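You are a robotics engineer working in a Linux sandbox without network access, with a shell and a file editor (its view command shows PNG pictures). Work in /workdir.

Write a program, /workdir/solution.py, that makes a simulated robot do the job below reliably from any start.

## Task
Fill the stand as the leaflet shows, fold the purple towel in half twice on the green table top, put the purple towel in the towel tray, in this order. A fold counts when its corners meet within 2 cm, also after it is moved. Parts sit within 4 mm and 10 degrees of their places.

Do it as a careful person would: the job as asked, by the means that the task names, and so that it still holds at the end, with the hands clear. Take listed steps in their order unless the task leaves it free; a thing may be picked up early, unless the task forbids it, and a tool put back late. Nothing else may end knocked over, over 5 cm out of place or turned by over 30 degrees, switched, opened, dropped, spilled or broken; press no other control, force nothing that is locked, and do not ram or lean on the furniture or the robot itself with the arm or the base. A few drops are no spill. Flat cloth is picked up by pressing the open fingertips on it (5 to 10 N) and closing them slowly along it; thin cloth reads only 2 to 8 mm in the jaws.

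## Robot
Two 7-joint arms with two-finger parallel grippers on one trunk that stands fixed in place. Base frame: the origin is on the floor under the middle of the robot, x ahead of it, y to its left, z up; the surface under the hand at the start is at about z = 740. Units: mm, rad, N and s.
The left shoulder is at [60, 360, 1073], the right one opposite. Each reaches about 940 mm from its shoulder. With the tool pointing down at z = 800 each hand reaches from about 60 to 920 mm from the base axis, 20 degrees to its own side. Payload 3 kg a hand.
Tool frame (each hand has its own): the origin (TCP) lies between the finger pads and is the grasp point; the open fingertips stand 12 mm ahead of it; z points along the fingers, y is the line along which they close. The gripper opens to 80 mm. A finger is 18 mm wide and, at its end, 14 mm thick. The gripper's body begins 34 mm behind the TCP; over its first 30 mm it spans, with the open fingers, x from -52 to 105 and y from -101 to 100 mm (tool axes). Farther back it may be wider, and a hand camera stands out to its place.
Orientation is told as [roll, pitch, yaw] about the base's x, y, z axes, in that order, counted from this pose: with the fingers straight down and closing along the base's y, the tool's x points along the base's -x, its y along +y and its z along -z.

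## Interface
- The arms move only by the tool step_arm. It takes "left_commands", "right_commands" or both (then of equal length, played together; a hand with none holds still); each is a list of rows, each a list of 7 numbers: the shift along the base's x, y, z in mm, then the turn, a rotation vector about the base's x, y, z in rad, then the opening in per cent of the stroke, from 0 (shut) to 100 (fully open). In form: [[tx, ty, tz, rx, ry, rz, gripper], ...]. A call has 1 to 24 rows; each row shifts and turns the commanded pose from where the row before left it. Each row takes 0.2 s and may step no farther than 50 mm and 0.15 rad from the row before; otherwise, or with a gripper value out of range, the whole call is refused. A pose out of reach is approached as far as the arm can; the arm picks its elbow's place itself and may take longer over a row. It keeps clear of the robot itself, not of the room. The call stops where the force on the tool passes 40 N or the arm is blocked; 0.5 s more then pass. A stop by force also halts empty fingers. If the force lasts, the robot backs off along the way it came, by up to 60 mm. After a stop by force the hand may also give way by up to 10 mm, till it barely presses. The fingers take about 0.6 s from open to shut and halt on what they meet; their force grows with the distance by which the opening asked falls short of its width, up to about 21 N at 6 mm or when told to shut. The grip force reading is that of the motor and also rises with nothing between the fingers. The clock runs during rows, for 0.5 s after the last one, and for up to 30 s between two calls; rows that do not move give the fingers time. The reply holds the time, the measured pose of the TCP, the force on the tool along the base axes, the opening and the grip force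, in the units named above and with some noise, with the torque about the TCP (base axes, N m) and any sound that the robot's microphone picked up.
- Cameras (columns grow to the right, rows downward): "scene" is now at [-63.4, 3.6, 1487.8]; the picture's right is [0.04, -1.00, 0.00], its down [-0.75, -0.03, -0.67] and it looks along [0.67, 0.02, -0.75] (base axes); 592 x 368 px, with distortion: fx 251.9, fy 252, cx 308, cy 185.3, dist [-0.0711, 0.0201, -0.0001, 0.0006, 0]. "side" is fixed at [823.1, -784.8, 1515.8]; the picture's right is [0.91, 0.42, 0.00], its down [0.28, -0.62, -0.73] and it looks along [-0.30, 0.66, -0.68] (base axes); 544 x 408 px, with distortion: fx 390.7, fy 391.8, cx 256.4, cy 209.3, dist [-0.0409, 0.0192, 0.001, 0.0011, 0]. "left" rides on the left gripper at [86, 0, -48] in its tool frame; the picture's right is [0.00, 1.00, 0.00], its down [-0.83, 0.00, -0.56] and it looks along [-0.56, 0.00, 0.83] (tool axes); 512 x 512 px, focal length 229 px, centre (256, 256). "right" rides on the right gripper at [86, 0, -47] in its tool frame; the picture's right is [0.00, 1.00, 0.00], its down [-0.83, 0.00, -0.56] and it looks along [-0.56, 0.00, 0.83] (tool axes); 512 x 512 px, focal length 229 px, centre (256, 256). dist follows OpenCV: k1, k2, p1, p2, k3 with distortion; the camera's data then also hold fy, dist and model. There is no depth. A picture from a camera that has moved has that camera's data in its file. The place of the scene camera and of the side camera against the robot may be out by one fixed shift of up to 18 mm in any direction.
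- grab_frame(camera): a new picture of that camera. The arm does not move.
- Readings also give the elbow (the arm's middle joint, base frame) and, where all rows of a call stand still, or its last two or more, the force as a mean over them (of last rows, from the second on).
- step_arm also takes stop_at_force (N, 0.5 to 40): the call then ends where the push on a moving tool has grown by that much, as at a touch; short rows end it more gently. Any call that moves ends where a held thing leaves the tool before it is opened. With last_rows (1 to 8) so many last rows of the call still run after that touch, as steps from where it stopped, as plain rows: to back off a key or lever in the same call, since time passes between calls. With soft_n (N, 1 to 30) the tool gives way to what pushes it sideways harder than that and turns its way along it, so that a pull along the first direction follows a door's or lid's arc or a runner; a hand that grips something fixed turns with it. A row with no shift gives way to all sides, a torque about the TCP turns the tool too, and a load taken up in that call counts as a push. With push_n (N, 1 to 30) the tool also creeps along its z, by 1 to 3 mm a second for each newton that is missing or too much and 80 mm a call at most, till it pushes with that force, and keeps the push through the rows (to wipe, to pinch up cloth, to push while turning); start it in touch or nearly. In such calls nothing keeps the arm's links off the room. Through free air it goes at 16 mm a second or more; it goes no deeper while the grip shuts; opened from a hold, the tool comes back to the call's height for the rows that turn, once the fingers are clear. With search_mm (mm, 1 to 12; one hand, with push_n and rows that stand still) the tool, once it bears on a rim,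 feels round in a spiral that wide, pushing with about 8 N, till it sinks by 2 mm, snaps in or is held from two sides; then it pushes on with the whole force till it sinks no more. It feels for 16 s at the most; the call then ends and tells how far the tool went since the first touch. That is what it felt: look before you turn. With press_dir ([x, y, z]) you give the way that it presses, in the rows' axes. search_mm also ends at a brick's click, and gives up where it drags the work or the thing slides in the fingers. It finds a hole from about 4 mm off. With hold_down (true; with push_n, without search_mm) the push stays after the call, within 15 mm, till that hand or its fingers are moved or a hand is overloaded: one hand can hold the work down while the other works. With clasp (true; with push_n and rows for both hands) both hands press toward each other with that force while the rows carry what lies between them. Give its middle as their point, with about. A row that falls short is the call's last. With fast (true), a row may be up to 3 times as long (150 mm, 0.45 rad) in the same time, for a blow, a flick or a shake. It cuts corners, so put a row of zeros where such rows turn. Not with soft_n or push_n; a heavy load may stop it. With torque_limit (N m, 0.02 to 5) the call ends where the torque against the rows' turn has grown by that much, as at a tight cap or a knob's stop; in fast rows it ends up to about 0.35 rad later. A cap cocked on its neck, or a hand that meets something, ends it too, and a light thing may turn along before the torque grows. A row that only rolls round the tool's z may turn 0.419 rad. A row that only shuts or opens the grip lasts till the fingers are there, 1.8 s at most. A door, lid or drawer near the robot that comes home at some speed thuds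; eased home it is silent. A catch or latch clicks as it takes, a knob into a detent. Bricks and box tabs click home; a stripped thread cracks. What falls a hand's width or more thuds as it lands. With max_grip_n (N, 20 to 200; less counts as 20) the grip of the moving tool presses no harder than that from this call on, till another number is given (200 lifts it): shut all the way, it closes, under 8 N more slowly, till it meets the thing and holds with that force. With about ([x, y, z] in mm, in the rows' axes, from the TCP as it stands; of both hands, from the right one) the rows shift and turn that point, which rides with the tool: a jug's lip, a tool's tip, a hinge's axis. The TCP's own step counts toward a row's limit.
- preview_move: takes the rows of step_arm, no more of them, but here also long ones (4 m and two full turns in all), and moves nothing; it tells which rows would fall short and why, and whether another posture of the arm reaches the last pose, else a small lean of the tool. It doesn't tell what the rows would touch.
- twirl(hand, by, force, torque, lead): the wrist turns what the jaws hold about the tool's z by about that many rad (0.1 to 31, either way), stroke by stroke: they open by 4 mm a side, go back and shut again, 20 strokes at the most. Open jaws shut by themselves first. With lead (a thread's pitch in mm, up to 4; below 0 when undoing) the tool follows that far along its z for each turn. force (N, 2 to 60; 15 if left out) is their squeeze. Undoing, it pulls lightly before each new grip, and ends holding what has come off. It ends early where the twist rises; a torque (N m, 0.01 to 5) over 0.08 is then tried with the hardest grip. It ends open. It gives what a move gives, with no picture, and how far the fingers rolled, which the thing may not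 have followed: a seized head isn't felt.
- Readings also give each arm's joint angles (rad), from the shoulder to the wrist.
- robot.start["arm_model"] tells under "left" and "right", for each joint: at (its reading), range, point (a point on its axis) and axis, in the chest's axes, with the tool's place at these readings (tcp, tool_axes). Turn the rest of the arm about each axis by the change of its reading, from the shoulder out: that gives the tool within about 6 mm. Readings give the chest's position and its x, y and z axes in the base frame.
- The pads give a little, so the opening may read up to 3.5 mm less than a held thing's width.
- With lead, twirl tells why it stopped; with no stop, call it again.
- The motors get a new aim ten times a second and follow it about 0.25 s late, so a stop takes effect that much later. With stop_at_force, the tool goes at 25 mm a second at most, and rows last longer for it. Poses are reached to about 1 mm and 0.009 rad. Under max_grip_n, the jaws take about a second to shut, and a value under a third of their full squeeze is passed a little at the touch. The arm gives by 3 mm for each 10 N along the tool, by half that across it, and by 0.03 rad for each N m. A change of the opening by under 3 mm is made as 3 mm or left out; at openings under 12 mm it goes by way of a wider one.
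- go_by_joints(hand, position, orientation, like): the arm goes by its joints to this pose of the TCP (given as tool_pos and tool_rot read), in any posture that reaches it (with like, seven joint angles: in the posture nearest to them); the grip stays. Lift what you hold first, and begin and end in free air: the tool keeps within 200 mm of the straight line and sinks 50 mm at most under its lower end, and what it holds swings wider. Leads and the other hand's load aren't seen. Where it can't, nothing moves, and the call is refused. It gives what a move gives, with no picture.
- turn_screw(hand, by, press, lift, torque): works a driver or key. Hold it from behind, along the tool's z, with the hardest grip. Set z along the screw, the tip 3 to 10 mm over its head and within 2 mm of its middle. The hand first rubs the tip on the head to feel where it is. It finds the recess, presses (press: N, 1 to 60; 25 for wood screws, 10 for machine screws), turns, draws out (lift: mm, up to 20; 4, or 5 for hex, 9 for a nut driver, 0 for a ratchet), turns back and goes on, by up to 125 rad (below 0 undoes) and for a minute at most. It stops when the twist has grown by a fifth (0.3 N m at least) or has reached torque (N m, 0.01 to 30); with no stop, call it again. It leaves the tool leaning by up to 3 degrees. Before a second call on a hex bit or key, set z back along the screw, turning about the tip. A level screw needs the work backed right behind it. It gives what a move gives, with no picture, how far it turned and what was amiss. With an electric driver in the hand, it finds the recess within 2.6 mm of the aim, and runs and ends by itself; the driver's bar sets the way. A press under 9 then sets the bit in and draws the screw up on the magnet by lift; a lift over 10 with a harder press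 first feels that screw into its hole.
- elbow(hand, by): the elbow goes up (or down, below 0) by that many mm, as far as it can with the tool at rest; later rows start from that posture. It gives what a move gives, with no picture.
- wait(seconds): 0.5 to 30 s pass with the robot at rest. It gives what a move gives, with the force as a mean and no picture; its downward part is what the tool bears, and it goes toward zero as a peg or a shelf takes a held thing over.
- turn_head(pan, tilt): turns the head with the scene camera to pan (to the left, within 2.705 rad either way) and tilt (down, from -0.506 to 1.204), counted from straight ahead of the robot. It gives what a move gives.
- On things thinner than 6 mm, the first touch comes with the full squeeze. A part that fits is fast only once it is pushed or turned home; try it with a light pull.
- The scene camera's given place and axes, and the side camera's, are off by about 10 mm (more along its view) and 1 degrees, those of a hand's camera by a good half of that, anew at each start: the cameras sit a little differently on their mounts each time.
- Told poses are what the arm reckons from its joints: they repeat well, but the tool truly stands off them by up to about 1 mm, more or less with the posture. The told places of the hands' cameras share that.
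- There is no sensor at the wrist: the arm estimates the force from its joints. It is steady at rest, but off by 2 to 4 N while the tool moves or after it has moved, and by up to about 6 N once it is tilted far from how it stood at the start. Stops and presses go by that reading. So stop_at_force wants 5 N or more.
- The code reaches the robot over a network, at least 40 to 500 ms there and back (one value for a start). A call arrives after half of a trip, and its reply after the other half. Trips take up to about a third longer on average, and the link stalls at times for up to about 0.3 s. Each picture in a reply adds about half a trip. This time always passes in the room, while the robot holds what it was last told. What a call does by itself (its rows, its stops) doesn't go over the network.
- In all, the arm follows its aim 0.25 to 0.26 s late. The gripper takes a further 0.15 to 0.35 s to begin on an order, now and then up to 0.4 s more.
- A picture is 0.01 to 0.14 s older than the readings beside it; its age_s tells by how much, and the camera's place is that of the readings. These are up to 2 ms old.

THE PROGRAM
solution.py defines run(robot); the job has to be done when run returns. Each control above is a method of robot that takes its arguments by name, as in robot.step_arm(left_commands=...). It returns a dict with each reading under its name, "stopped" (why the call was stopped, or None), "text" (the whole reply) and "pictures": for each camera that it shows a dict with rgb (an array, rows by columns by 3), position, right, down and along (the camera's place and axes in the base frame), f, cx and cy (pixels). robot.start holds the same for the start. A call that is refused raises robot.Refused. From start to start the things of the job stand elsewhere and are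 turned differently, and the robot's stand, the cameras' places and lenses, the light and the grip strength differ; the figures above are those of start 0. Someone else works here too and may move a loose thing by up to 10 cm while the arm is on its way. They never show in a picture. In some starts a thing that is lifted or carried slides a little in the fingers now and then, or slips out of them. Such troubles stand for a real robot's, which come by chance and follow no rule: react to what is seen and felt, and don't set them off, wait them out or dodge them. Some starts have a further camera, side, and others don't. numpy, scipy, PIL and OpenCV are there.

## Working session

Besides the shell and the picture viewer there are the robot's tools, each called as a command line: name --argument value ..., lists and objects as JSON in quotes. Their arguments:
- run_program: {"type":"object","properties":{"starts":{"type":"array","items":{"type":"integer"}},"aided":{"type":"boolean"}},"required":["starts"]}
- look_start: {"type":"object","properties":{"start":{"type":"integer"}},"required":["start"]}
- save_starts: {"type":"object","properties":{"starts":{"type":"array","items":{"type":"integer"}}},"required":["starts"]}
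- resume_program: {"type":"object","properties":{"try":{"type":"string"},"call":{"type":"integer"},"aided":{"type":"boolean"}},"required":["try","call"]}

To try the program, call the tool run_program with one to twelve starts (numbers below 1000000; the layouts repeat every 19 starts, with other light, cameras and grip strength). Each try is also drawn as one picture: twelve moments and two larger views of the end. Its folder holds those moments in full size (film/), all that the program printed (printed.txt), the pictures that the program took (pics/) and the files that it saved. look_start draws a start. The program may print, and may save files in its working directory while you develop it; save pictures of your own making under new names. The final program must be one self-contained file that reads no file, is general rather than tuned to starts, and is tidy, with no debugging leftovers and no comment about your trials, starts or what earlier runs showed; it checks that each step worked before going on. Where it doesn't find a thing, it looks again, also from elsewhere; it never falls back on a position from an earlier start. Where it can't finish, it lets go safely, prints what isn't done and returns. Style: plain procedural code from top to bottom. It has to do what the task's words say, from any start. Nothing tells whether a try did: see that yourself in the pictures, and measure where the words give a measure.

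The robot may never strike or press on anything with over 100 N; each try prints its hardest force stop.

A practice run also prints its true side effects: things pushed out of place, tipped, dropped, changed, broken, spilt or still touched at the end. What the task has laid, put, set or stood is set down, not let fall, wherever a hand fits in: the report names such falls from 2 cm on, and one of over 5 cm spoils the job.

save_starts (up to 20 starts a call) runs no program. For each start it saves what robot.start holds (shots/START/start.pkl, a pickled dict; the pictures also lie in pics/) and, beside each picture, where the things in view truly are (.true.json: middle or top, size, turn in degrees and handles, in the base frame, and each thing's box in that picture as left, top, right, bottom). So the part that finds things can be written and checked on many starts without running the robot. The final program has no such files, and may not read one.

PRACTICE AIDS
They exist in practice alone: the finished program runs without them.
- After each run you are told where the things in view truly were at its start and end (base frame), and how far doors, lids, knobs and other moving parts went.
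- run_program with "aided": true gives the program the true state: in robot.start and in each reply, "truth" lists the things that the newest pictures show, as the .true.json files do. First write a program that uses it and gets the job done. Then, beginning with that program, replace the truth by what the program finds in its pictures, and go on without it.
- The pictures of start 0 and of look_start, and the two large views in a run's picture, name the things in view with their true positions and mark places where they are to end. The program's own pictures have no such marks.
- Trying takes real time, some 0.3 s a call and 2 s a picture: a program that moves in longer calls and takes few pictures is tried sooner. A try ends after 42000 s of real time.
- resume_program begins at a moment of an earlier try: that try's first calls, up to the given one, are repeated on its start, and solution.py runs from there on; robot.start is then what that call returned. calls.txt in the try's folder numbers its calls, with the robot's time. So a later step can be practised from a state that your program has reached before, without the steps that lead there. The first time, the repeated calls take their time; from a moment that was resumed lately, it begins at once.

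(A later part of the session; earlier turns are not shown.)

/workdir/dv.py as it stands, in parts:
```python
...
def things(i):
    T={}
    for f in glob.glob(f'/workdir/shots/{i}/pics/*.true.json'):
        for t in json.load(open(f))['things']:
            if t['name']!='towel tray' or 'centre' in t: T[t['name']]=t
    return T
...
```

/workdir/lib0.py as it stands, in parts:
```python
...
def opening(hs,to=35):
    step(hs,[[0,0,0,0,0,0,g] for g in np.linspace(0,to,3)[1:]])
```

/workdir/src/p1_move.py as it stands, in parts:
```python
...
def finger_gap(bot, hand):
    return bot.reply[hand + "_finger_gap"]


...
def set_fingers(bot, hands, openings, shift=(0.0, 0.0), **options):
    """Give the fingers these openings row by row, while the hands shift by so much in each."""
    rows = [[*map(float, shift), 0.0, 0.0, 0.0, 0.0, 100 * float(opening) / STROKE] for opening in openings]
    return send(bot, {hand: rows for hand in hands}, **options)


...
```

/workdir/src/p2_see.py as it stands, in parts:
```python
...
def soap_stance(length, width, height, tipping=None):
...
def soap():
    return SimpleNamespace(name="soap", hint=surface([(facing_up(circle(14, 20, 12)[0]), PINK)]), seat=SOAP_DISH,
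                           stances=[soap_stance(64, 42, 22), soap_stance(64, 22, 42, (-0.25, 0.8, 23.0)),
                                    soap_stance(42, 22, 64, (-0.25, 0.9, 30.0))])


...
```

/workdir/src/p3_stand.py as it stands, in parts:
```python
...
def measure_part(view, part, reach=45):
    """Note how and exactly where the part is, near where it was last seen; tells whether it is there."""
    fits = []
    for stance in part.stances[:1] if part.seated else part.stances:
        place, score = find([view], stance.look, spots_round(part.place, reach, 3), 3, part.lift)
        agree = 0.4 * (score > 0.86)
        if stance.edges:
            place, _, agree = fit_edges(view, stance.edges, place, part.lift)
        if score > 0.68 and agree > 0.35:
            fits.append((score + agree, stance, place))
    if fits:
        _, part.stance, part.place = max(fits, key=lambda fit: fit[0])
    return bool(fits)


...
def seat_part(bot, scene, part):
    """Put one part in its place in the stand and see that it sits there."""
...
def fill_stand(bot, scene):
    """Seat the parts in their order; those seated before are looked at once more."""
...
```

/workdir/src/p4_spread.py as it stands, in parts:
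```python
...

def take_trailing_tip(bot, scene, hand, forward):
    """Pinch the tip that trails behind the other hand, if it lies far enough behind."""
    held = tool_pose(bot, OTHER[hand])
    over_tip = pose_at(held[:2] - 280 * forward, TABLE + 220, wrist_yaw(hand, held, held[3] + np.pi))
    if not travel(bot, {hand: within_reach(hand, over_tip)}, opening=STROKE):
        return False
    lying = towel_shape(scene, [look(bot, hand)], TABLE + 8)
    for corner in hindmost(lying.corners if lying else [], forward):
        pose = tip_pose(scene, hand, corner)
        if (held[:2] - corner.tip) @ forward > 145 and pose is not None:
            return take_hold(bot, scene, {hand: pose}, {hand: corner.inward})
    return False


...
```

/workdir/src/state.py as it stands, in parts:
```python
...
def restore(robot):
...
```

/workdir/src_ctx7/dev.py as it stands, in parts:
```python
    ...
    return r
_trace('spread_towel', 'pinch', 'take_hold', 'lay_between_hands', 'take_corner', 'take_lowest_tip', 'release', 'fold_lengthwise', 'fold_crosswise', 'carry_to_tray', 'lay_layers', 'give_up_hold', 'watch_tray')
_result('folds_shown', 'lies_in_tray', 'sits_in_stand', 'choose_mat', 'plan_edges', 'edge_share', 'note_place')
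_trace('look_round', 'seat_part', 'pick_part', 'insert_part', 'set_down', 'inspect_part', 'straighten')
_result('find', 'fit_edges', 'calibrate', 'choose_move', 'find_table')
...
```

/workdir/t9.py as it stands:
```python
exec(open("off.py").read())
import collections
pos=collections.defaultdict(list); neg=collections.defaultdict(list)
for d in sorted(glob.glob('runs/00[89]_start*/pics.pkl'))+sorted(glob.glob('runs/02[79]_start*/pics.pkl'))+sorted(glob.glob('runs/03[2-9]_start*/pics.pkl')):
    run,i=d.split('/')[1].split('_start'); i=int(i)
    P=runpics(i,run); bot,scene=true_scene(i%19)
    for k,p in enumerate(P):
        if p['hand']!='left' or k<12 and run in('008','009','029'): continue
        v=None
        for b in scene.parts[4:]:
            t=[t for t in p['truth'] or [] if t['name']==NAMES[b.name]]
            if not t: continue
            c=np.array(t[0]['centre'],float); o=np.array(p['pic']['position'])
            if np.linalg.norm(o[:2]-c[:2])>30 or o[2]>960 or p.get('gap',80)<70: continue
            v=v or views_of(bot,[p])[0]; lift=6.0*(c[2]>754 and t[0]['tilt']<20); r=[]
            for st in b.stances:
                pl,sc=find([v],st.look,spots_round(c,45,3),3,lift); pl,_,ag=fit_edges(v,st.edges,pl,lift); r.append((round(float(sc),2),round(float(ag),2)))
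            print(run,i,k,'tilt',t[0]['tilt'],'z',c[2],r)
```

```bash
cd /workdir && cat off.py && python3 t9.py 2>&1 | tail -50; cat src/exp.py | head -80; cat mkstate.py
```

```text
import sys,time,glob
exec(''.join(open(f).read() for f in sorted(glob.glob('/workdir/src/p[0-9]*.py'))))
from dv import things,runpics,tile,pickle
np.set_printoptions(precision=1,suppress=True,linewidth=170)
NAMES={'beaker':'guest beaker','shampoo':'small shampoo bottle','bath foam':'small bath foam bottle','lotion':'small lotion bottle','soap':'guest soap'}
def new():
    return begin(SimpleNamespace(start={'left_finger_gap':80,'right_finger_gap':80}))
def views_of(bot,P):
    V=[]
    for v in P:
        h=v['hand']
        if 'reply' in v: bot.reply=v['reply']
        else:
            p=v['pic']; r,d,a=(np.array(p[k]) for k in ('right','down','along')); A=np.c_[-.83*d-.56*a,r,-.56*d+.83*a]
            bot.reply={h+'_finger_gap':v.get('gap',80),h+'_tool_pos':p['position']-A@CAMERA_IN_TOOL,h+'_tool_rot':Rotation.from_matrix(A@TOOL_DOWN).as_euler('xyz'),h+'_joint angles':[0]*7}
        if v.get('mount') is not None: bot.mount_error[v['hand']]=v['mount']
        V.append(read_picture(bot,v['hand'],v['pic']))
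    return V
def labelimg(v):
    C={GREEN:(60,110,60),WHITE:(255,255,255),WOOD:(140,90,40),PINK:(255,150,170),PURPLE:(140,0,200),ORANGE:(255,70,0),YELLOW:(255,255,0),BLUE:(0,60,255),GREY:(90,90,90)}
    im=np.zeros(v.colour.shape+(3,),np.uint8)
    for k,c in C.items(): im[v.colour==k]=c
    return im
def tplace(t): return np.r_[t['centre'][:2],np.radians(t['yaw'])]
def true_scene(i):
    bot,scene=new(); T=things(i); c=np.array(T['green table top']['top'][:2])
    scene.table=np.array([c-[360,690],c+[360,690]]); scene.stand.place=tplace(T['guest stand'])
    scene.tray.place=tplace(T['towel tray']) if 'towel tray' in T and 'centre' in T['towel tray'] else np.array([600,-450,-1.57])
    if 'guest stand leaflet' in T:
        p=tplace(T['guest stand leaflet']); p[2]+=np.pi/2; p[:2]-=96*heading(p[2]); scene.leaflet.place=p
    else: scene.leaflet.place=np.array([scene.stand.place[0]+150,scene.stand.place[1]-100,0])
    for p in scene.parts: p.place=tplace(T[NAMES[p.name]])
    return bot,scene
008 1 32 tilt 0 z 751.0 [(1.0, 0.92), (0.88, 0.12), (1.0, 0.48)]
008 1 34 tilt 0 z 751.0 [(1.0, 0.54), (0.88, 0.35), (1.0, 0.48)]
008 1 36 tilt 0 z 751.0 [(1.0, 0.5), (0.88, 0.35), (1.0, 0.48)]
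008 1 38 tilt 0 z 751.0 [(1.0, 0.5), (0.88, 0.33), (1.0, 0.48)]
008 1 40 tilt 0 z 751.0 [(1.0, 0.5), (0.88, 0.33), (1.0, 0.48)]
008 1 42 tilt 0 z 751.0 [(1.0, 0.52), (0.88, 0.35), (1.0, 0.48)]
008 10 32 tilt 0 z 751.0 [(1.0, 0.69), (0.88, 0.35), (1.0, 0.5)]
008 10 35 tilt 0 z 757.0 [(1.0, 0.5), (0.92, 0.38), (1.0, 0.48)]
008 11 32 tilt 0 z 751.0 [(1.0, 0.85), (0.88, 0.0), (1.0, 0.48)]
008 11 34 tilt 0 z 751.0 [(1.0, 0.62), (0.88, 0.35), (1.0, 0.48)]
008 11 36 tilt 0 z 751.0 [(1.0, 0.6), (0.88, 0.35), (1.0, 0.48)]
008 11 38 tilt 0 z 751.0 [(1.0, 0.6), (0.88, 0.35), (1.0, 0.5)]
008 11 40 tilt 0 z 751.0 [(1.0, 0.73), (0.86, 0.35), (1.0, 0.48)]
008 11 42 tilt 0 z 751.0 [(1.0, 0.6), (0.86, 0.35), (1.0, 0.48)]
009 0 32 tilt 0 z 751.0 [(1.0, 0.94), (0.93, 0.0), (1.0, 0.48)]
009 0 34 tilt 0 z 751.0 [(1.0, 0.62), (0.96, 0.44), (1.0, 0.5)]
009 0 35 tilt 0 z 751.0 [(1.0, 0.81), (0.88, 0.35), (1.0, 0.48)]
009 0 42 tilt 0 z 751.0 [(1.0, 0.94), (0.79, 0.0), (1.0, 0.48)]
009 0 45 tilt 0 z 757.0 [(1.0, 0.54), (0.92, 0.35), (1.0, 0.46)]
009 10 33 tilt 0 z 751.0 [(1.0, 0.69), (0.86, 0.35), (1.0, 0.48)]
009 10 36 tilt 0 z 757.0 [(1.0, 0.5), (0.92, 0.38), (1.0, 0.48)]
009 2 32 tilt 0 z 751.0 [(1.0, 0.6), (0.83, 0.12), (1.0, 0.5)]
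009 2 35 tilt 0 z 757.0 [(1.0, 0.48), (0.86, 0.35), (1.0, 0.48)]
009 7 32 tilt 0 z 751.0 [(1.0, 0.56), (0.84, 0.35), (1.0, 0.48)]
009 7 35 tilt 0 z 757.0 [(1.0, 0.48), (0.92, 0.35), (1.0, 0.48)]
029 20 41 tilt 0 z 751.0 [(1.0, 1.0), (0.93, 0.46), (1.0, 0.5)]
029 20 43 tilt 0 z 751.0 [(1.0, 0.96), (0.86, 0.35), (1.0, 0.48)]
029 20 46 tilt 0 z 757.0 [(1.0, 0.56), (0.9, 0.0), (1.0, 0.48)]
029 20 47 tilt 0 z 757.0 [(1.0, 0.73), (0.92, 0.33), (1.0, 0.48)]
029 20 48 tilt 0 z 757.0 [(1.0, 0.5), (0.93, 0.08), (1.0, 0.5)]
029 24 32 tilt 0 z 751.0 [(1.0, 0.79), (0.85, 0.35), (1.0, 0.5)]
029 24 39 tilt 90 z 761.0 [(0.78, 0.35), (1.0, 0.73), (1.0, 0.4)]
029 24 42 tilt 90 z 767.0 [(0.77, 0.31), (1.0, 0.44), (0.95, 0.42)]
029 24 43 tilt 90 z 767.0 [(1.0, 0.0), (1.0, 0.35), (0.96, 0.0)]
029 24 44 tilt 90 z 767.0 [(0.77, 0.29), (1.0, 0.44), (0.95, 0.42)]
029 24 45 tilt 90 z 767.0 [(0.77, 0.35), (1.0, 0.44), (0.95, 0.42)]
029 24 46 tilt 90 z 767.0 [(0.76, 0.38), (1.0, 0.44), (0.95, 0.4)]
029 26 32 tilt 0 z 751.0 [(1.0, 0.94), (0.85, 0.08), (1.0, 0.48)]
029 26 35 tilt 0 z 757.0 [(1.0, 0.71), (0.86, 0.35), (1.0, 0.5)]
029 26 105 tilt 0 z 757.0 [(1.0, 0.48), (0.9, 0.08), (1.0, 0.5)]
029 29 34 tilt 0 z 751.0 [(1.0, 0.62), (0.88, 0.35), (1.0, 0.48)]
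029 29 37 tilt 0 z 757.0 [(1.0, 0.48), (0.88, 0.35), (1.0, 0.48)]
029 29 96 tilt 0 z 757.0 [(1.0, 0.46), (0.93, 0.15), (1.0, 0.48)]
029 3 32 tilt 0 z 751.0 [(1.0, 0.58), (0.96, 0.1), (1.0, 0.48)]
029 3 39 tilt 0 z 751.0 [(1.0, 0.5), (0.88, 0.35), (1.0, 0.48)]
029 3 42 tilt 0 z 757.0 [(1.0, 0.48), (0.88, 0.35), (1.0, 0.48)]
029 36 32 tilt 0 z 751.0 [(1.0, 0.5), (0.88, 0.0), (1.0, 0.48)]
029 36 35 tilt 0 z 757.0 [(1.0, 0.5), (0.88, 0.35), (1.0, 0.5)]
029 4 32 tilt 0 z 751.0 [(1.0, 0.94), (0.93, 0.0), (1.0, 0.48)]
029 4 35 tilt 0 z 757.0 [(1.0, 0.9), (0.88, 0.33), (1.0, 0.48)]

def snap(bot, hand):
    bot.robot.grab_frame(camera=hand); _towel()

def plough(bot, hand, pose, gap, inward, share=0.5):
    travel(bot, {hand: raised(pose, 25)}, opening=gap)
    move(bot, {hand: pose}, step=5, stop_at_force=7, max_grip_n=200)
    set_fingers(bot, [hand], [gap] * 4, push_n=8)
    gaps = [*np.arange(gap - 3.6, 5, -3.6), 0]
    rows = [[*map(float, inward * 3.6 * share * (g > 7)), 0, 0, 0, 0, 100 * g / STROKE] for g in gaps]
    send(bot, {hand: rows}, push_n=8)
    set_fingers(bot, [hand], [0])

def skew_fold(bot, scene, towel, psi):
    mat, picks = choose_mat(scene, TOWEL_LENGTH, TOWEL_LENGTH), hem_poses(towel)
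    span = np.linalg.norm(picks["left"][:2] - picks["right"][:2]) + 2
    picks = {h: p + [0, 0, 0, psi, 0, 0] for h, p in picks.items()}
    ways = layered_ways(edge_poses(mat, -53, span, TABLE + 40), -heading(mat[2]), 128, 1.1)
    pinch(bot, picks, FOLD_GAP); snap(bot, 'right')
    lay_layers(bot, scene, ways, PINCH_GAP)

def flip(bot, scene, strip, hand, lead, gap=50, side=12, most_roll=0.5):
    along, across = lead * heading(strip.place[2] + np.pi / 2), heading(strip.place[2])
    ends = rectangle_corners(strip).mean(axis=1)[::lead]
    log('ends', ends)
    pick = pose_at(ends[0] + (gap / 2 - 5) * along + side * across, TABLE + 18, strip.place[2], 0, 0.12 * lead)
    park(bot, [OTHER[hand]])
    plough(bot, hand, pick, gap, along)
    snap(bot, hand)
    middle, radius = ends.mean(axis=0) + side * across, np.linalg.norm(ends[1] - ends[0]) / 2 - (gap - 5)
    way = []
    for a in np.radians([12, 30, 60, 90, 120, 145, 162, 174]):
        r = radius * (1 - 0.10 * np.sin(a) ** 2 - 0.05 * abs(np.sin(2 * a)))
        tip = np.r_[middle - r * np.cos(a) * along, TABLE + 10 + r * np.sin(a)]
        roll = np.clip(np.pi / 2 - a, -most_roll, 0.5)
        roll = np.sign(roll) * min(abs(roll), (tip[2] - TABLE) / 75)
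        pose = pose_at(tip, tip[2], strip.place[2], 0, roll * lead)
        pose[:3] -= 12 * tool_axes(pose)[:, 2]
        way.append(pose)
    move(bot, {hand: way[:7]}, step=22); snap(bot, hand)
    move(bot, {hand: way[7:]}, step=12); snap(bot, hand)
    send(bot, {hand: [[*map(float, along * 7), 0, 0, 0, 0, 100 * g / STROKE] for g in (24, 38, 52, 66)]}); snap(bot, hand)
    move(bot, {hand: raised(tool_pose(bot, hand), 90)}, step=30); snap(bot, hand)
    return along

def hem_carry(bot, scene, packet, out, gap=64, side=15):
    across = heading(packet.place[2])
    ends = rectangle_corners(packet).mean(axis=1)
    end = ends[np.argmax(ends @ out)]
    pick = pose_at(end - (gap / 2 - 5) * out + side * across, TABLE + 24, packet.place[2], 0, 0.2)
    park(bot, ['left'])
    plough(bot, 'right', pick, gap, -out); snap(bot, 'right')
    along = heading(scene.tray.place[2] + np.pi / 2); along *= np.sign(along @ out)
    yaw = near_angle(pick[3] + bearing(along) - bearing(out), 0)
    stop = pose_at(scene.tray.place[:2] + 55 * along + side * heading(yaw), TRAY_FLOOR + 48, yaw)
    way = layered_ways({'right': stop}, along, 195, 0.3, 0.3)['right']
    now = tool_pose(bot, 'right')
    hanging = pose_at(now[:2] - 110 * out, way[0, 2] + 40, now[3])
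    move(bot, {'right': [raised(now, 60), hanging, at_level(way[0], hanging[2]), way[0]]}, step=24); snap(bot, 'right')
    move(bot, {'right': way[1:]}, step=20); snap(bot, 'right')
    send(bot, {'right': [[*map(float, along * 7), 0, 0, 0, 0, 100 * g / STROKE] for g in (32, 46, 60, 74)]}); snap(bot, 'right')
    move(bot, {'right': raised(tool_pose(bot, 'right'), 90)}, step=30); snap(bot, 'right')

def dev_run(robot):
    bot, scene = restore(robot)
    scene.towel = np.array([[545., 0, 740]])
    skew_fold(bot, scene, see_towel(bot, scene), 0.25)
    out = flip(bot, scene, see_towel(bot, scene, TABLE + 7), 'left', -1)
    hem_carry(bot, scene, see_towel(bot, scene, TABLE + 12), out)
import sys,re,pickle,numpy as np
from dv import things
out='\n_STATE = {\n'
for a in sys.argv[1:]:
    run,i=a.split('_start'); P=pickle.load(open(f'runs/{a}/pics.pkl','rb')); T=things(int(i)%19); m={}
    for p in P:
        m[p['hand']]=[round(float(v),2) for v in p['mount']]
        for t in p.get('truth') or []:
            if t['name']=='guest stand' or (t['name']=='guest stand leaflet' and t['name'] not in T): T[t['name']]=t
    pl=lambda t:[*t['centre'][:2],float(np.radians(t['yaw']))]
    lf=pl(T['guest stand leaflet']); lf[2]+=np.pi/2; lf[0]-=96*np.cos(lf[2]); lf[1]-=96*np.sin(lf[2])
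    out+=f"    {i}: dict(mount={m}, stand={pl(T['guest stand'])}, tray={pl(T['towel tray'])}, leaflet={[float(v) for v in lf]}, top={T['green table top']['top'][:2]}),\n"
out+='''}
def restore(robot):
    bot, scene = begin(robot); S = _STATE[_START]
    bot.mount_error = {h: np.array(v) for h, v in S['mount'].items()}
    bot.opening = {h: (0.0 if finger_gap(bot, h) < 25 else finger_gap(bot, h)) for h in HANDS}
    scene.stand.place, scene.tray.place, scene.leaflet.place = (np.array(S[k], float) for k in ('stand', 'tray', 'leaflet'))
    c = np.array(S['top']); scene.table = np.array([c - [360, 690], c + [360, 690]])
    for p in scene.parts: p.place, p.seated, p.lift = seat_of(scene, p), True, 6.
    return bot, scene
'''
open('src/state.py','w').write(out)
```

```bash
cd /workdir && cat ev.py fe.py t10.py; sed -n 30,36p src/dev.py; ls runs | tail -30
```

```text
# ev.py run starts : compact towel events
import sys,re
run=sys.argv[1]
for i in sys.argv[2].split(','):
    print('==',i); on=False; line=''; pic=None; tow=''; pics=[]
    for l in open(f'runs/{run}_start{i}/log.txt'):
        m=re.match(r'\[(\d+)\] (\d+)/\d+\s+(.*)',l)
        if not m: continue
        n,t,s=m.groups(); s=re.sub(r'\s+',' ',s)
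        if s.startswith('> spread_towel'): on=True
        if s.startswith('pic'): pics.append(int(s.split()[1]))
        if not on: continue
        if s.startswith('TOWEL'): tow=s
        if s.startswith('rect'):
            v=re.findall(r'-?\d+\.?\d*',s)
            line+=f"\n {t}s [{n}] p{pics[-1]} open {tow.split('open')[1].split()[0] if tow else '?'} {float(v[3]):.0f}x{float(v[4]):.0f} r{float(v[5]):.0f}:"
        elif s.startswith('= plan_edges'): line+=' E'+str(re.findall(r'worth=(-?[\d.]+)',s)[:3]).replace("'",'')
        elif s.startswith('> pinch'): line+=' P'+''.join(h[0] for h in re.findall(r'(left|right):',s))
        elif s.startswith('< take_hold'): line+='+' if 'True' in s else '-'
        elif s.startswith('> take_corner'): line+=' corner'
        elif s.startswith('< take_lowest_tip'): line+=' tip'+('+' if 'True' in s else '-')
        elif s.startswith('> lay_between'): line+=' LAY'+s.split()[-2]
        elif s.startswith('> fold_l'): line+=' FOLD1'
        elif s.startswith('> fold_c'): line+=' FOLD2'
        elif s.startswith('> carry'): line+=' CARRY'
        elif s.startswith('= note_place'): line+=' MOVED'
        elif s.startswith('preview'): line+=' pv'
        elif 'STOP' in s:
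            w=s.split('STOP')[1]; line+=' !'+('left' if 'left the tool' in w else 'touch' if 'as asked' in w or 'grown' in w or 'stop_at' in w else re.sub(r'stopped in row \d+ ','',w)[:45])
    print(line)
# fe.py run starts : true corners round the folds, in the frame of the seen rectangle
import sys,re,numpy as np
from scipy.spatial.distance import pdist
run=sys.argv[1]
for i in sys.argv[2].split(','):
    stage=None; C=None; hang=[]; pose=''
    for l in open(f'runs/{run}_start{i}/log.txt'):
        m=re.match(r'\[(\d+)\] (\d+)/\d+\s+(.*)',l)
        if not m: continue
        n,t,s=m.groups(); s=re.sub(r'\s+',' ',s)
        if re.match('> (fold_l|fold_c|carry)',s): stage=s.split()[1][:6]; hang=[]; gaps=[]; n0=n; stops=''
        if stage and s.startswith('. '):
            g=re.findall(r' g([\d.]+)',s); gaps+=['/'.join(g)] if g and float(g[-1])<25 else []
            if 'left the tool' in s: stops+=' LEFT'
        if s.startswith('TOWEL'):
            C=np.array(eval(s[6:s.index(']]')+2]),float); hang.append(C)
        if s.startswith('rect') and stage:
            v=[float(x) for x in re.findall(r'-?\d+\.?\d*(?:e[-+]\d+)?',s)]; a=v[2]; R=np.array([[np.cos(a),-np.sin(a)],[np.sin(a),np.cos(a)]])
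            L=(C[:,:2]-v[:2])@R; o=np.argsort(-C[:,2],kind='stable')
            if stage=='fold_l':
                out=''
                for sg in (-1,1):
                    k=[j for j in o if L[j,1]*sg>0]
                    out+=f" {k} d={(np.abs(L[k[0]])-np.abs(L[k[-1]])).round().astype(int).tolist()}" if k else ' ?'
            else:
                A=L*np.sign(L.mean(axis=0)); out=f" order {o.tolist()} along {A[o,1].round().astype(int).tolist()} across {A[o,0].round().astype(int).tolist()} z {(C[o,2]-740).astype(int).tolist()} MAX {pdist(C[:,:2]).max():.0f}"
            print(f"{i} [{n0}] {stage} {v[3]:.0f}x{v[4]:.0f} r{v[5]:.0f} g{gaps[0] if gaps else ''}>{gaps[-1] if gaps else ''}{stops}".replace('np.int64',''),out.replace('np.int64','').replace('(','').replace(')',''))
            stage=None
import re,numpy as np,sys
for i in sys.argv[2].split(','):
    on=False; last={}; out=None
    for l in open(f'runs/{sys.argv[1]}_start{i}/log.txt'):
        s=re.sub(r'\s+',' ',l)
        for h,p,g in re.findall(r' ([lr]) \[([^\]]*)\] \[[^\]]*\] F\[[^\]]*\] g([\d.]+)',s): last[h]=(np.array(eval(p)),float(g))
        if 'TOWEL' in s: C=np.array(eval(s[s.index('[['):s.index(']]')+2]),float); op=s.split('open')[1].split()[0]
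        if '> take_lowest_tip' in s: hand='l' if 'left' in s else 'r'; on=True; seen=False
        if on and ' seen ' in s and not seen:
            seen=True; P,g=last[hand]; d=np.linalg.norm(C-P,axis=1); far=np.argmax(d)
            out=f"{i} {s.split()[0]} {hand} gap {g} nearest corner {d.min():.0f} far: behind {np.linalg.norm((C[far]-P)[:2]):.0f} z {C[far,2]-740:.0f}"
        if on and '< take_lowest_tip' in s:
            on=False; o='l' if hand=='r' else 'r'; out=(out or '')+f" -> {s.split()[-1]} gap {last[o][1]} d {np.linalg.norm(C[:,:2]-last[o][0][:2],axis=1).min():.0f}"
        if out and not on and ('= plan_edges' in s or '> take_corner' in s): print(out,'open',op, 'E' if 'worth' in s else ''); out=None
                _D['gap'] = {h: r[h + '_finger_gap'] for h in HANDS}
                hs = [h for h in HANDS if h + '_commands' in k or k.get('hand') == h]
                extra = {a: b for a, b in k.items() if 'commands' not in a and name == 'step_arm'}
                log('.', name if name != 'step_arm' else len(k[hs[0] + '_commands']), extra or '', *[f"{h[0]} {r[h+'_tool_pos']} {np.array(r[h+'_tool_rot'])[::-1]} F{r[h+'_contact_force']} g{r[h+'_finger_gap']}" for h in hs], ('STOP ' + r['stopped'][:150]) if r.get('stopped') else '',
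                    *[l[:200] for l in r['text'].split('\n') if 'sound' in l.lower() or 'search' in l.lower() or 'heard' in l.lower()])
            return r
        return call
009_start7
010_start2
011_start2
012_start2
013_start2
014_start2
015_start2
016_start2
017_start2
018_start2
019_start2
020_start2
021_start2
022_start2
023_start2
024_start2
025_start2
026_start2
027_start2
028_start2
029_start20
029_start24
029_start26
029_start29
029_start3
029_start31
029_start36
029_start4
030_start2
031_start2
```

```bash
cd /workdir && python3 - <<'E'
import re
s=open('src/p2_see.py').read()
s=s.replace('''                           stances=[soap_stance(64, 42, 22), soap_stance(64, 22, 42, (-0.25, 0.8, 23.0)),
                                    soap_stance(42, 22, 64, (-0.25, 0.9, 30.0))])''','''                           stances=[soap_stance(64, 42, 22), soap_stance(64, 22, 42, (-0.25, 0.8, 23.0))])''')
open('src/p2_see.py','w').write(s)
s=open('src/p3_stand.py').read()
s=s.replace("fits.append((score + agree, stance, place))","fits.append((score + agree / 3, stance, place))")
open('src/p3_stand.py','w').write(s)
s=open('src/dev.py').read()
s=s.replace("'take_lowest_tip', 'release'","'take_trailing_tip', 'lay_by_edge', 'lay_by_diagonal', 'trail', 'release'").replace(", 'watch_tray')",")")
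s=s.replace("'inspect_part', 'straighten')","'inspect_part', 'find_mouth', 'found_on_stand')")
open('src/dev.py','w').write(s)
for f in ('ev.py','t10.py'):
    s=open(f).read().replace('take_lowest_tip','take_trailing_tip'); open(f,'w').write(s)
s=open('ev.py').read()
s=s.replace("        elif s.startswith('> take_corner')","        elif s.startswith('> trail'): line+=' trail'\n        elif s.startswith('> take_corner')")
open('ev.py','w').write(s)
E
python3 mkstate.py 029_start31 029_start24 008_start0 && cat src/state.py | cut -c1-330 | head -6
./lg.sh 029 31 "seat_part|pick_part|insert_part|STOP|err|sound" 30 200; echo; ./lg.sh 029 24 "seat_part|pick_part|insert_part|STOP|err soap|sound" 70 200 | tail -32; echo;  ./lg.sh 008 0 "seat_part|pick_part|insert_part|STOP|err lot|sound" 70 200 | tail -12
```

```text
_STATE = {
    31: dict(mount={'left': [0.31, -6.03, 6.78, -0.67, 2.49, -9.36], 'right': [-1.47, -3.01, -6.51, 5.08, 17.46, -29.62]}, stand=[561.0, 299.0, -1.3788101090755203], tray=[561.0, -456.0, -1.53588974175501], leaflet=[836.0584806061668, 100.3503516834401, -0.03490658503988664], top=[715.0, -150.0]),
    24: dict(mount={'left': [1.79, -7.44, -1.55, 6.06, -3.56, -5.93], 'right': [-3.23, 8.05, -1.01, -5.81, -3.66, 9.51]}, stand=[643.0, 361.0, -2.2689280275926285], tray=[668.0, -394.0, -1.0995574287564276], leaflet=[848.3653089831924, 241.36695130377518, -0.0872664625997166], top=[765.0, -100.0]),
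    0: dict(mount={'left': [-5.49, -4.83, -2.08, -1.88, 19.14, -3.82], 'right': [-0.07, 0.33, -1.8, -0.63, -5.32, 16.06]}, stand=[621.0, 357.0, -0.5934119456780721], tray=[656.0, -424.0, -1.3439035240356338], leaflet=[788.1819193028667, 125.98229135613784, 0.15707963267948966], top=[715.0, -100.0]),
}
```

```bash
cd /workdir && cat lg.sh; grep -nE "seat_part|pick_part|insert_part|STOP|sound" runs/029_start31/log.txt | cut -c1-170 | head -20; echo; grep -E "seat_part|pick_part|insert_part|STOP|err soap|sound" runs/029_start24/log.txt | cut -c1-170 | sed -n '30,60p'; echo; grep -E "seat_part|pick_part|insert_part|STOP|err lot|sound" runs/008_start0/log.txt | cut -c1-170 | tail -12
```

```text
#!/bin/sh
# lg.sh run start pattern-from [n]
f=runs/$1_start$2/log.txt
awk -v p="$3" 'index($0,p){on=1} on' $f | sed -e 's/  */ /g' -e 's/stopped in row \([0-9]*\) ([a-z ]*): /r\1 /' -e "s/'//g" | cut -c1-${5:-170} | head -${4:-60}
147:[26] 42/108  > seat_part   beaker
156:[29] 44/115    > pick_part  beaker {aim=seat pick=[381.86 212.71 796.    -1.31   0.     0.  ] put=[622.49 310.17 802.    -0.86   0.     0.  ] place=[622.49 310.17  -0
161:[34] 56/144      . 6  l [382.4, 212.8, 889.1] [-1.31 -0.   -0.01] F[-0.9, -0.9, 0.4] g42.8 STOP stopped in row 6 (left hand): the held thing left the tool; the comman
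164:[36] 58/149    < pick_part False

[101] 153/418    > insert_part   {aim=seat pick=[751.41  21.98 763.42   0.24  -0.14   0.  ] put=[587.32 407.8  769.42  -0.69  -0.14   0.  ] place=[592.7  403.32  -2.27] g
[102] 155/423      . 13  l [718.9, 157.9, 859.4] [-0.17 -0.14 -0.  ] F[0.7, -1.4, -0.4] g53.8 STOP stopped in row 6 (left hand): the held thing left the tool; the command
[103] 155/424    < insert_part False
[114] 169/459         err soap [ 9.33 -2.86] -0.3 z [740.0, 782.0] tilt 90
[115] 169/460    > pick_part  soap {aim=seat pick=[733.66 111.02 763.42   0.31  -0.14   0.  ] put=[587.32 407.8  769.42  -0.69  -0.14   0.  ] place=[592.7  403.32  -2.27]
[120] 177/478    < pick_part True
[120] 177/478    > insert_part   {aim=seat pick=[733.66 111.02 763.42   0.31  -0.14   0.  ] put=[587.32 407.8  769.42  -0.69  -0.14   0.  ] place=[592.7  403.32  -2.27] g
[124] 185/505    < insert_part True
[128] 189/514         err soap [ 5.77 -6.08] 0.2 z [746.0, 788.0] tilt 90
[132] 192/521         err soap [ 5.69 -6.34] 0.1 z [746.0, 788.0] tilt 90
[136] 194/529         err soap [0.06 3.43] 0.1 z [746.0, 788.0] tilt 90

[80] 133/382    < insert_part True
[84] 138/393  < seat_part None
[84] 138/393  > seat_part   lotion
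[86] 141/401         err lotion [0.42 0.47] 44.0 z [740.0, 816.0] tilt 0
[87] 141/402    > pick_part  lotion {turn=0.00 lean=0.00 offset=0.00 width=27.00} [478.42  12.47  -1.57]
[95] 152/427    < pick_part True
[95] 152/427    > insert_part   lotion {turn=0.00 lean=0.00 offset=0.00 width=27.00} [653.18 327.73  -0.85]
[96] 155/436      . 14  l [637.3, 304.6, 885.5] [-0.9 -0.  -0. ] F[2.0, 1.5, 1.1] g0.0 STOP stopped in row 13 (left hand): the held thing left the tool; the commanded pos
[97] 155/437    < insert_part False
[99] 158/445         err lotion [-180.58 -217.53] -56.0 z [735.0, 772.0] tilt 90
[107] 168/471         err lotion [-27.75  22.05] -56.0 z [735.0, 772.0] tilt 90
[118] 181/504         err lotion [-23.25  15.75] -56.0 z [735.0, 772.0] tilt 90
```

```bash
cd /workdir && python3 - <<'E'
from dv import things
import numpy as np
N={'beaker':'guest beaker','shampoo':'small shampoo bottle','bath foam':'small bath foam bottle','lotion':'small lotion bottle','soap':'guest soap'}
P={i:[[*things(i%19)[n]['centre'][:2],round(float(np.radians(things(i%19)[n]['yaw'])),2)] for n in N.values()] for i in (31,24,0)}
open('src/exp.py','w').write(f'''
_P = {P}
def dev_run(robot):
    bot, scene = restore(robot)
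    first = {{31: 0, 24: 4, 0: 3}}[_START]
    for p, place in list(zip(scene.parts, _P[_START]))[first:]:
        p.place, p.seated, p.lift = np.array(place, float), False, 0.0
    bot.opening['left'] = finger_gap(bot, 'left')
    set_fingers(bot, ['left'], [80])
    scene.parts[first].place = None
    seat_part(bot, scene, scene.parts[first])
    if _START == 31: fill_stand(bot, scene)
''')
E
./build.sh src/dev.py src/state.py src/exp.py; sed -n 30,40p runs/029_start31/calls.txt | cut -c1-120
```

```text
1818 solution.py
30 49.2 s step_arm
31 49.4 s grab_frame
32 51.9 s step_arm
33 54.3 s step_arm
34 56.1 s step_arm
35 57.6 s step_arm
36 58.4 s step_arm
37 60.0 s step_arm
38 60.1 s grab_frame
39 63.6 s step_arm
40 63.7 s grab_frame
```

resume_program --try "029_start31" --call 36 --aided true

```text
start 31: the program ran to its end; ended at 418 s after 213 calls; force stops 0; side effects: none; picture: runs/032_start31/film.png
truly, at the start (base frame, mm): guest stand middle [561.0, 299.0, 751.0], turned -79.0 degrees; guest beaker middle [383.0, 213.0, 778.0], turned 125.0 degrees; small shampoo bottle middle [571.0, 80.0, 778.0], turned -26.0 degrees; small bath foam bottle middle [625.0, 8.0, 778.0], turned 130.0 degrees; small lotion bottle middle [741.0, 168.0, 778.0], turned 42.0 degrees; guest soap middle [444.0, 67.0, 751.0], turned -154.0 degrees; purple towel middle [576.0, -147.0, 760.0], its own corners [[460.0, -173.0, 743.0], [541.0, -231.0, 763.0], [712.0, -233.0, 743.0], [488.0, -190.0, 784.0]], 26% lying open; green table top top [715.0, -150.0, 740.0], turned -90.0 degrees; towel tray top [561.0, -456.0, 744.0], turned -88.0 degrees; towel tray middle [561.0, -456.0, 752.0], turned -88.0 degrees; guest stand leaflet middle [932.0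, 97.0, 873.0], turned -92.0 degrees
truly, at the end (base frame, mm): guest stand middle [560.0, 299.0, 751.0], turned -79.0 degrees; guest beaker middle [622.0, 311.0, 784.0], turned 39.0 degrees; small shampoo bottle middle [545.0, 340.0, 784.0], turned -2.0 degrees; small bath foam bottle middle [553.0, 297.0, 784.0], turned 90.0 degrees; small lotion bottle middle [561.0, 254.0, 784.0], turned 38.0 degrees; guest soap middle [494.0, 289.0, 757.0], turned 100.0 degrees; purple towel middle [576.0, -147.0, 760.0], its own corners [[460.0, -173.0, 743.0], [541.0, -231.0, 763.0], [712.0, -233.0, 743.0], [488.0, -190.0, 784.0]], 26% lying open; green table top top [715.0, -150.0, 740.0], turned -90.0 degrees; towel tray top [561.0, -456.0, 744.0], turned -88.0 degrees; guest stand leaflet middle [932.0, 97.0, 873.0], turned -92.0 degrees; towel tray middle [561.0, -456.0, 752.0], turned -88.0 degrees
```

```bash
cd /workdir; grep -vE "^\S+ \S+ +(\. |pic|= fit_edges|= find )" runs/032_start31/log.txt | sed -e 's/  */ /g' | cut -c1-190 | head -120; grep STOP runs/032_start31/log.txt | sed -e 's/  */ /g' | cut -c1-200 | grep -v "grown\|as asked" | head
```

```text
[1] 60/110 > seat_part beaker
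[8] 70/132 > inspect_part beaker
[10] 72/139 err beaker [ 0.2 -1.19] -88.5 z [728.0, 802.0] tilt 88
[10] 72/139 < inspect_part True
[10] 72/139 > find_mouth beaker
[15] 85/165 < find_mouth None
[16] 85/166 = choose_move {part=soap aim=shift pick=[443.56 66.5 763. -1.12 0. 0. ] put=[415. -20. 763. 0.24 0. 0. ] place=[415. -20. -4.48] grip=(-1.57 0.00 0.00 23.00) width=64 worth=21.00
[16] 85/166 > pick_part {part=soap aim=shift pick=[443.56 66.5 763. -1.12 0. 0. ] put=[415. -20. 763. 0.24 0. 0. ] place=[415. -20. -4.48] grip=(-1.57 0.00 0.00 23.00) width=64 worth=21.00}
[21] 96/188 < pick_part True
[21] 96/188 > set_down {part=soap aim=shift pick=[443.56 66.5 763. -1.12 0. 0. ] put=[415. -20. 763. 0.24 0. 0. ] place=[415. -20. -4.48] grip=(-1.57 0.00 0.00 23.00) width=64 worth=21.00} [
[25] 105/211 < set_down None
[25] 105/211 > inspect_part beaker
[27] 107/216 err beaker [ 0.03 -0.01] 89.1 z [728.0, 802.0] tilt 88
[27] 107/216 < inspect_part True
[27] 107/216 > find_mouth beaker
[32] 120/241 < find_mouth None
[33] 120/242 = choose_move {part=beaker aim=shift pick=[431.03 133.99 769. -3.45 0. 0. ] put=[435. 120. 769. -1.35 0. 0. ] place=[435. 120. -4.5] grip=(3.14 0.00 0.00 29.00) width=51.00 wort
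[33] 120/242 > pick_part {part=beaker aim=shift pick=[431.03 133.99 769. -3.45 0. 0. ] put=[435. 120. 769. -1.35 0. 0. ] place=[435. 120. -4.5] grip=(3.14 0.00 0.00 29.00) width=51.00 worth=
[39] 137/282 < pick_part True
[39] 137/282 > set_down {part=beaker aim=shift pick=[431.03 133.99 769. -3.45 0. 0. ] put=[435. 120. 769. -1.35 0. 0. ] place=[435. 120. -4.5] grip=(3.14 0.00 0.00 29.00) width=51.00 worth=2
[43] 147/313 < set_down None
[43] 147/313 > inspect_part beaker
[45] 148/317 err beaker [-1.31 -0.25] 88.2 z [728.0, 802.0] tilt 88
[45] 148/317 < inspect_part True
[45] 148/317 > find_mouth beaker
[50] 161/343 < find_mouth None
[51] 161/344 = choose_move {part=beaker aim=tip pick=[438.45 138.76 770.03 -1.34 -0.35 0. ] put=[435. 120. 796. -2.14 1.22 0. ] place=[435. 120. -5.28] grip=(3.14 -0.35 -18.50 30.03) width=5
[51] 161/344 > pick_part {part=beaker aim=tip pick=[438.45 138.76 770.03 -1.34 -0.35 0. ] put=[435. 120. 796. -2.14 1.22 0. ] place=[435. 120. -5.28] grip=(3.14 -0.35 -18.50 30.03) width=51.
[56] 171/367 < pick_part True
[56] 171/367 > set_down {part=beaker aim=tip pick=[438.45 138.76 770.03 -1.34 -0.35 0. ] put=[435. 120. 796. -2.14 1.22 0. ] place=[435. 120. -5.28] grip=(3.14 -0.35 -18.50 30.03) width=51.0
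[60] 181/394 < set_down None
[60] 181/394 > inspect_part beaker
[62] 184/402 err beaker [-0.63 -0.06] -28.5 z [740.0, 815.0] tilt 0
[62] 184/402 < inspect_part True
[63] 184/403 = choose_move {part=beaker aim=seat pick=[438.37 124.94 796. -1.23 0. 0. ] put=[623.33 311.12 802. -0.86 0. 0. ] place=[623.33 311.12 -0.86] grip=(0.00 0.00 0.00 56.00) width=51
[63] 184/403 > pick_part {part=beaker aim=seat pick=[438.37 124.94 796. -1.23 0. 0. ] put=[623.33 311.12 802. -0.86 0. 0. ] place=[623.33 311.12 -0.86] grip=(0.00 0.00 0.00 56.00) width=51.0
[70] 196/432 < pick_part True
[70] 196/432 > insert_part {part=beaker aim=seat pick=[438.37 124.94 796. -1.23 0. 0. ] put=[623.33 311.12 802. -0.86 0. 0. ] place=[623.33 311.12 -0.86] grip=(0.00 0.00 0.00 56.00) width=51
[72] 199/441 = note_place None 0.0s
[72] 199/441 err stand [-1.16 -0.64] -0.3 z [740.0, 762.0] tilt 0
[76] 206/464 < insert_part True
[78] 209/471 > inspect_part beaker
[80] 210/475 err beaker [-0.25 -0.91] -36.5 z [746.0, 821.0] tilt 0
[80] 210/475 < inspect_part True
[80] 210/475 = sits_in_stand True 0.1s
[80] 210/475 < seat_part None
[80] 210/475 > inspect_part beaker
[82] 211/478 err beaker [-0.44 -0.69] -40.3 z [746.0, 821.0] tilt 0
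[82] 211/478 < inspect_part True
[82] 211/478 = sits_in_stand True 0.1s
[82] 211/478 > seat_part shampoo
[82] 211/478 > inspect_part shampoo
[84] 214/483 err shampoo [-0.35 -0.72] 28.5 z [740.0, 816.0] tilt 0
[84] 214/483 < inspect_part True
[85] 214/484 = choose_move {part=shampoo aim=seat pick=[570.65 79.28 790. -1.26 0. 0. ] put=[545.5 339.41 796. -0.86 0. 0. ] place=[545.5 339.41 -0.86] grip=(0.00 0.00 0.00 50.00) width=27.0
[85] 214/484 > pick_part {part=shampoo aim=seat pick=[570.65 79.28 790. -1.26 0. 0. ] put=[545.5 339.41 796. -0.86 0. 0. ] place=[545.5 339.41 -0.86] grip=(0.00 0.00 0.00 50.00) width=27.00 
[90] 225/514 < pick_part True
[90] 225/514 > insert_part {part=shampoo aim=seat pick=[570.65 79.28 790. -1.26 0. 0. ] put=[545.5 339.41 796. -0.86 0. 0. ] place=[545.5 339.41 -0.86] grip=(0.00 0.00 0.00 50.00) width=27.0
[92] 228/522 = note_place None 0.0s
[92] 228/522 err stand [-0.83 -0.52] -0.3 z [740.0, 762.0] tilt 0
[96] 235/541 < insert_part True
[98] 238/547 > inspect_part shampoo
[100] 239/551 err shampoo [-0.46 -0.06] -0.0 z [746.0, 822.0] tilt 0
[100] 239/551 < inspect_part True
[100] 239/551 = sits_in_stand True 0.1s
[100] 239/551 < seat_part None
[100] 239/551 > seat_part bath foam
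[100] 239/551 > inspect_part bath foam
[102] 242/556 err bath foam [-0.46 -0.01] 50.1 z [740.0, 816.0] tilt 0
[102] 242/556 < inspect_part True
[103] 242/557 = choose_move {part=bath foam aim=seat pick=[624.54 7.99 790. -1.31 0. 0. ] put=[553.78 297.28 796. -0.6 0. 0. ] place=[553.78 297.28 -0.6 ] grip=(0.00 0.00 0.00 50.00) width=2
[103] 242/557 > pick_part {part=bath foam aim=seat pick=[624.54 7.99 790. -1.31 0. 0. ] put=[553.78 297.28 796. -0.6 0. 0. ] place=[553.78 297.28 -0.6 ] grip=(0.00 0.00 0.00 50.00) width=27.
[111] 256/580 < pick_part False
[111] 256/580 > inspect_part bath foam
[113] 258/583 err bath foam [52.54 19.99] 69.1 z [735.0, 772.0] tilt 90
[113] 258/583 < inspect_part False
[120] 268/607 > inspect_part bath foam
[124] 272/618 err bath foam [-2.44 -1.95] -89.3 z [735.0, 772.0] tilt 90
[124] 272/618 < inspect_part True
[125] 272/619 = choose_move {part=bath foam aim=tip pick=[558.41 -18.39 758.03 0.38 -0.35 0. ] put=[575. 80. 790. -1.28 1.22 0. ] place=[575. 80. -4.42] grip=(3.14 -0.35 -12.00 18.03) width=
[125] 272/619 > pick_part {part=bath foam aim=tip pick=[558.41 -18.39 758.03 0.38 -0.35 0. ] put=[575. 80. 790. -1.28 1.22 0. ] place=[575. 80. -4.42] grip=(3.14 -0.35 -12.00 18.03) width=27
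[131] 282/659 < pick_part True
[131] 282/659 > set_down {part=bath foam aim=tip pick=[558.41 -18.39 758.03 0.38 -0.35 0. ] put=[575. 80. 790. -1.28 1.22 0. ] place=[575. 80. -4.42] grip=(3.14 -0.35 -12.00 18.03) width=27.
[136] 294/689 < set_down None
[136] 294/689 > inspect_part bath foam
[138] 297/695 err bath foam [-0.12 -0.06] -47.5 z [740.0, 816.0] tilt 0
[138] 297/695 < inspect_part True
[139] 297/696 = choose_move {part=bath foam aim=seat pick=[573.88 83.94 790. -1.3 0. 0. ] put=[553.78 297.28 796. -0.6 0. 0. ] place=[553.78 297.28 -0.6 ] grip=(0.00 0.00 0.00 50.00) width=2
[139] 297/696 > pick_part {part=bath foam aim=seat pick=[573.88 83.94 790. -1.3 0. 0. ] put=[553.78 297.28 796. -0.6 0. 0. ] place=[553.78 297.28 -0.6 ] grip=(0.00 0.00 0.00 50.00) width=27.
[144] 306/714 < pick_part True
[144] 306/714 > insert_part {part=bath foam aim=seat pick=[573.88 83.94 790. -1.3 0. 0. ] put=[553.78 297.28 796. -0.6 0. 0. ] place=[553.78 297.28 -0.6 ] grip=(0.00 0.00 0.00 50.00) width=2
[146] 309/721 = note_place None 0.0s
[146] 309/721 err stand [-0.31 -0.49] -0.2 z [740.0, 762.0] tilt 0
[148] 314/733 < insert_part True
[150] 317/739 > inspect_part bath foam
[152] 318/742 err bath foam [ 0. -0.16] -81.7 z [746.0, 822.0] tilt 0
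[152] 318/742 < inspect_part True
[152] 318/742 = sits_in_stand True 0.1s
[152] 318/742 < seat_part None
[152] 318/742 > seat_part lotion
[152] 318/742 > inspect_part lotion
[154] 320/746 err lotion [-0.67 -0.23] 1.8 z [740.0, 816.0] tilt 0
[154] 320/746 < inspect_part True
[155] 320/747 = choose_move {part=lotion aim=seat pick=[740.33 167.77 790. -1.07 0. 0. ] put=[561.4 255.06 796. -1.12 0. 0. ] place=[561.4 255.06 -1.12] grip=(0.00 0.00 0.00 50.00) width=27.
[155] 320/747 > pick_part {part=lotion aim=seat pick=[740.33 167.77 790. -1.07 0. 0. ] put=[561.4 255.06 796. -1.12 0. 0. ] place=[561.4 255.06 -1.12] grip=(0.00 0.00 0.00 50.00) width=27.00
[162] 333/767 < pick_part True
[162] 333/767 > insert_part {part=lotion aim=seat pick=[740.33 167.77 790. -1.07 0. 0. ] put=[561.4 255.06 796. -1.12 0. 0. ] place=[561.4 255.06 -1.12] grip=(0.00 0.00 0.00 50.00) width=27.
[164] 335/774 = note_place None 0.0s
[164] 335/774 err stand [-0.6 -0.52] -0.2 z [740.0, 762.0] tilt 0
[169] 343/793 < insert_part True
[171] 346/799 > inspect_part lotion
[173] 347/803 err lotion [-0.16 0.09] -38.3 z [746.0, 822.0] tilt 0
[173] 347/803 < inspect_part True
[173] 347/803 = sits_in_stand True 0.1s
[173] 347/803 < seat_part None
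[173] 347/803 > seat_part soap
[173] 347/803 > inspect_part soap
[175] 351/810 err soap [-0.73 -0.49] -0.2 z [740.0, 762.0] tilt 0
[175] 351/810 < inspect_part True
[176] 351/811 = choose_move {part=soap aim=seat pick=[420.07 -18.82 763.42 -2.9 -0.14 0. ] put=[488.38 284.98 769.42 0.19 -0.14 0. ] place=[495.25 286.29 1.76] grip=(-1.57 -0.14 -7.00 23.42)
[108] 252/574 . 6 l [624.5, 8.0, 885.3] [-1.31 -0. 0. ] F[0.4, 0.4, -0.2] g23.0 STOP stopped in row 6 (left hand): the held thing left the tool; the commanded pose is now the measured one
[182] 363/835 . 6 l [420.3, -19.1, 855.6] [-2.9 -0.14 0. ] F[1.1, -0.4, -0.4] g50.8 STOP stopped in row 6 (left hand): the held thing left the tool; the commanded pose is now the measured one
```

resume_program --try "029_start24" --call 103 --aided true

```text
start 24: the program ran to its end; ended at 211 s after 39 calls; force stops 0; side effects: none; picture: runs/033_start24/film.png
truly, at the start (base frame, mm): guest stand middle [643.0, 361.0, 751.0], turned -130.0 degrees; guest beaker middle [573.0, 32.0, 778.0], turned -73.0 degrees; small shampoo bottle middle [551.0, 128.0, 778.0], turned -109.0 degrees; small bath foam bottle middle [614.0, 216.0, 778.0], turned 81.0 degrees; small lotion bottle middle [667.0, 65.0, 778.0], turned -18.0 degrees; guest soap middle [759.0, 23.0, 751.0], turned -76.0 degrees; purple towel middle [608.0, -73.0, 761.0], its own corners [[505.0, -95.0, 743.0], [595.0, -151.0, 747.0], [764.0, -139.0, 743.0], [532.0, -111.0, 805.0]], 25% lying open; green table top top [765.0, -100.0, 740.0], turned -90.0 degrees; towel tray top [668.0, -394.0, 744.0], turned -63.0 degrees; towel tray middle [668.0, -394.0, 752.0], turned -63.0 degrees; guest stand leaflet middle [944.0, 233.0,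 873.0], turned -95.0 degrees
truly, at the end (base frame, mm): guest stand middle [643.0, 361.0, 751.0], turned -130.0 degrees; guest beaker middle [692.0, 321.0, 784.0], turned -23.0 degrees; small shampoo bottle middle [667.0, 398.0, 784.0], turned -80.0 degrees; small bath foam bottle middle [639.0, 366.0, 784.0], turned 161.0 degrees; small lotion bottle middle [611.0, 332.0, 784.0], turned 95.0 degrees; guest soap middle [593.0, 404.0, 757.0], turned -130.0 degrees; purple towel middle [609.0, -72.0, 761.0], its own corners [[505.0, -95.0, 743.0], [595.0, -151.0, 747.0], [764.0, -139.0, 743.0], [533.0, -111.0, 805.0]], 26% lying open; green table top top [765.0, -100.0, 740.0], turned -90.0 degrees; towel tray top [668.0, -394.0, 744.0], turned -63.0 degrees; guest stand leaflet middle [944.0, 233.0, 873.0], turned -95.0 degrees
```

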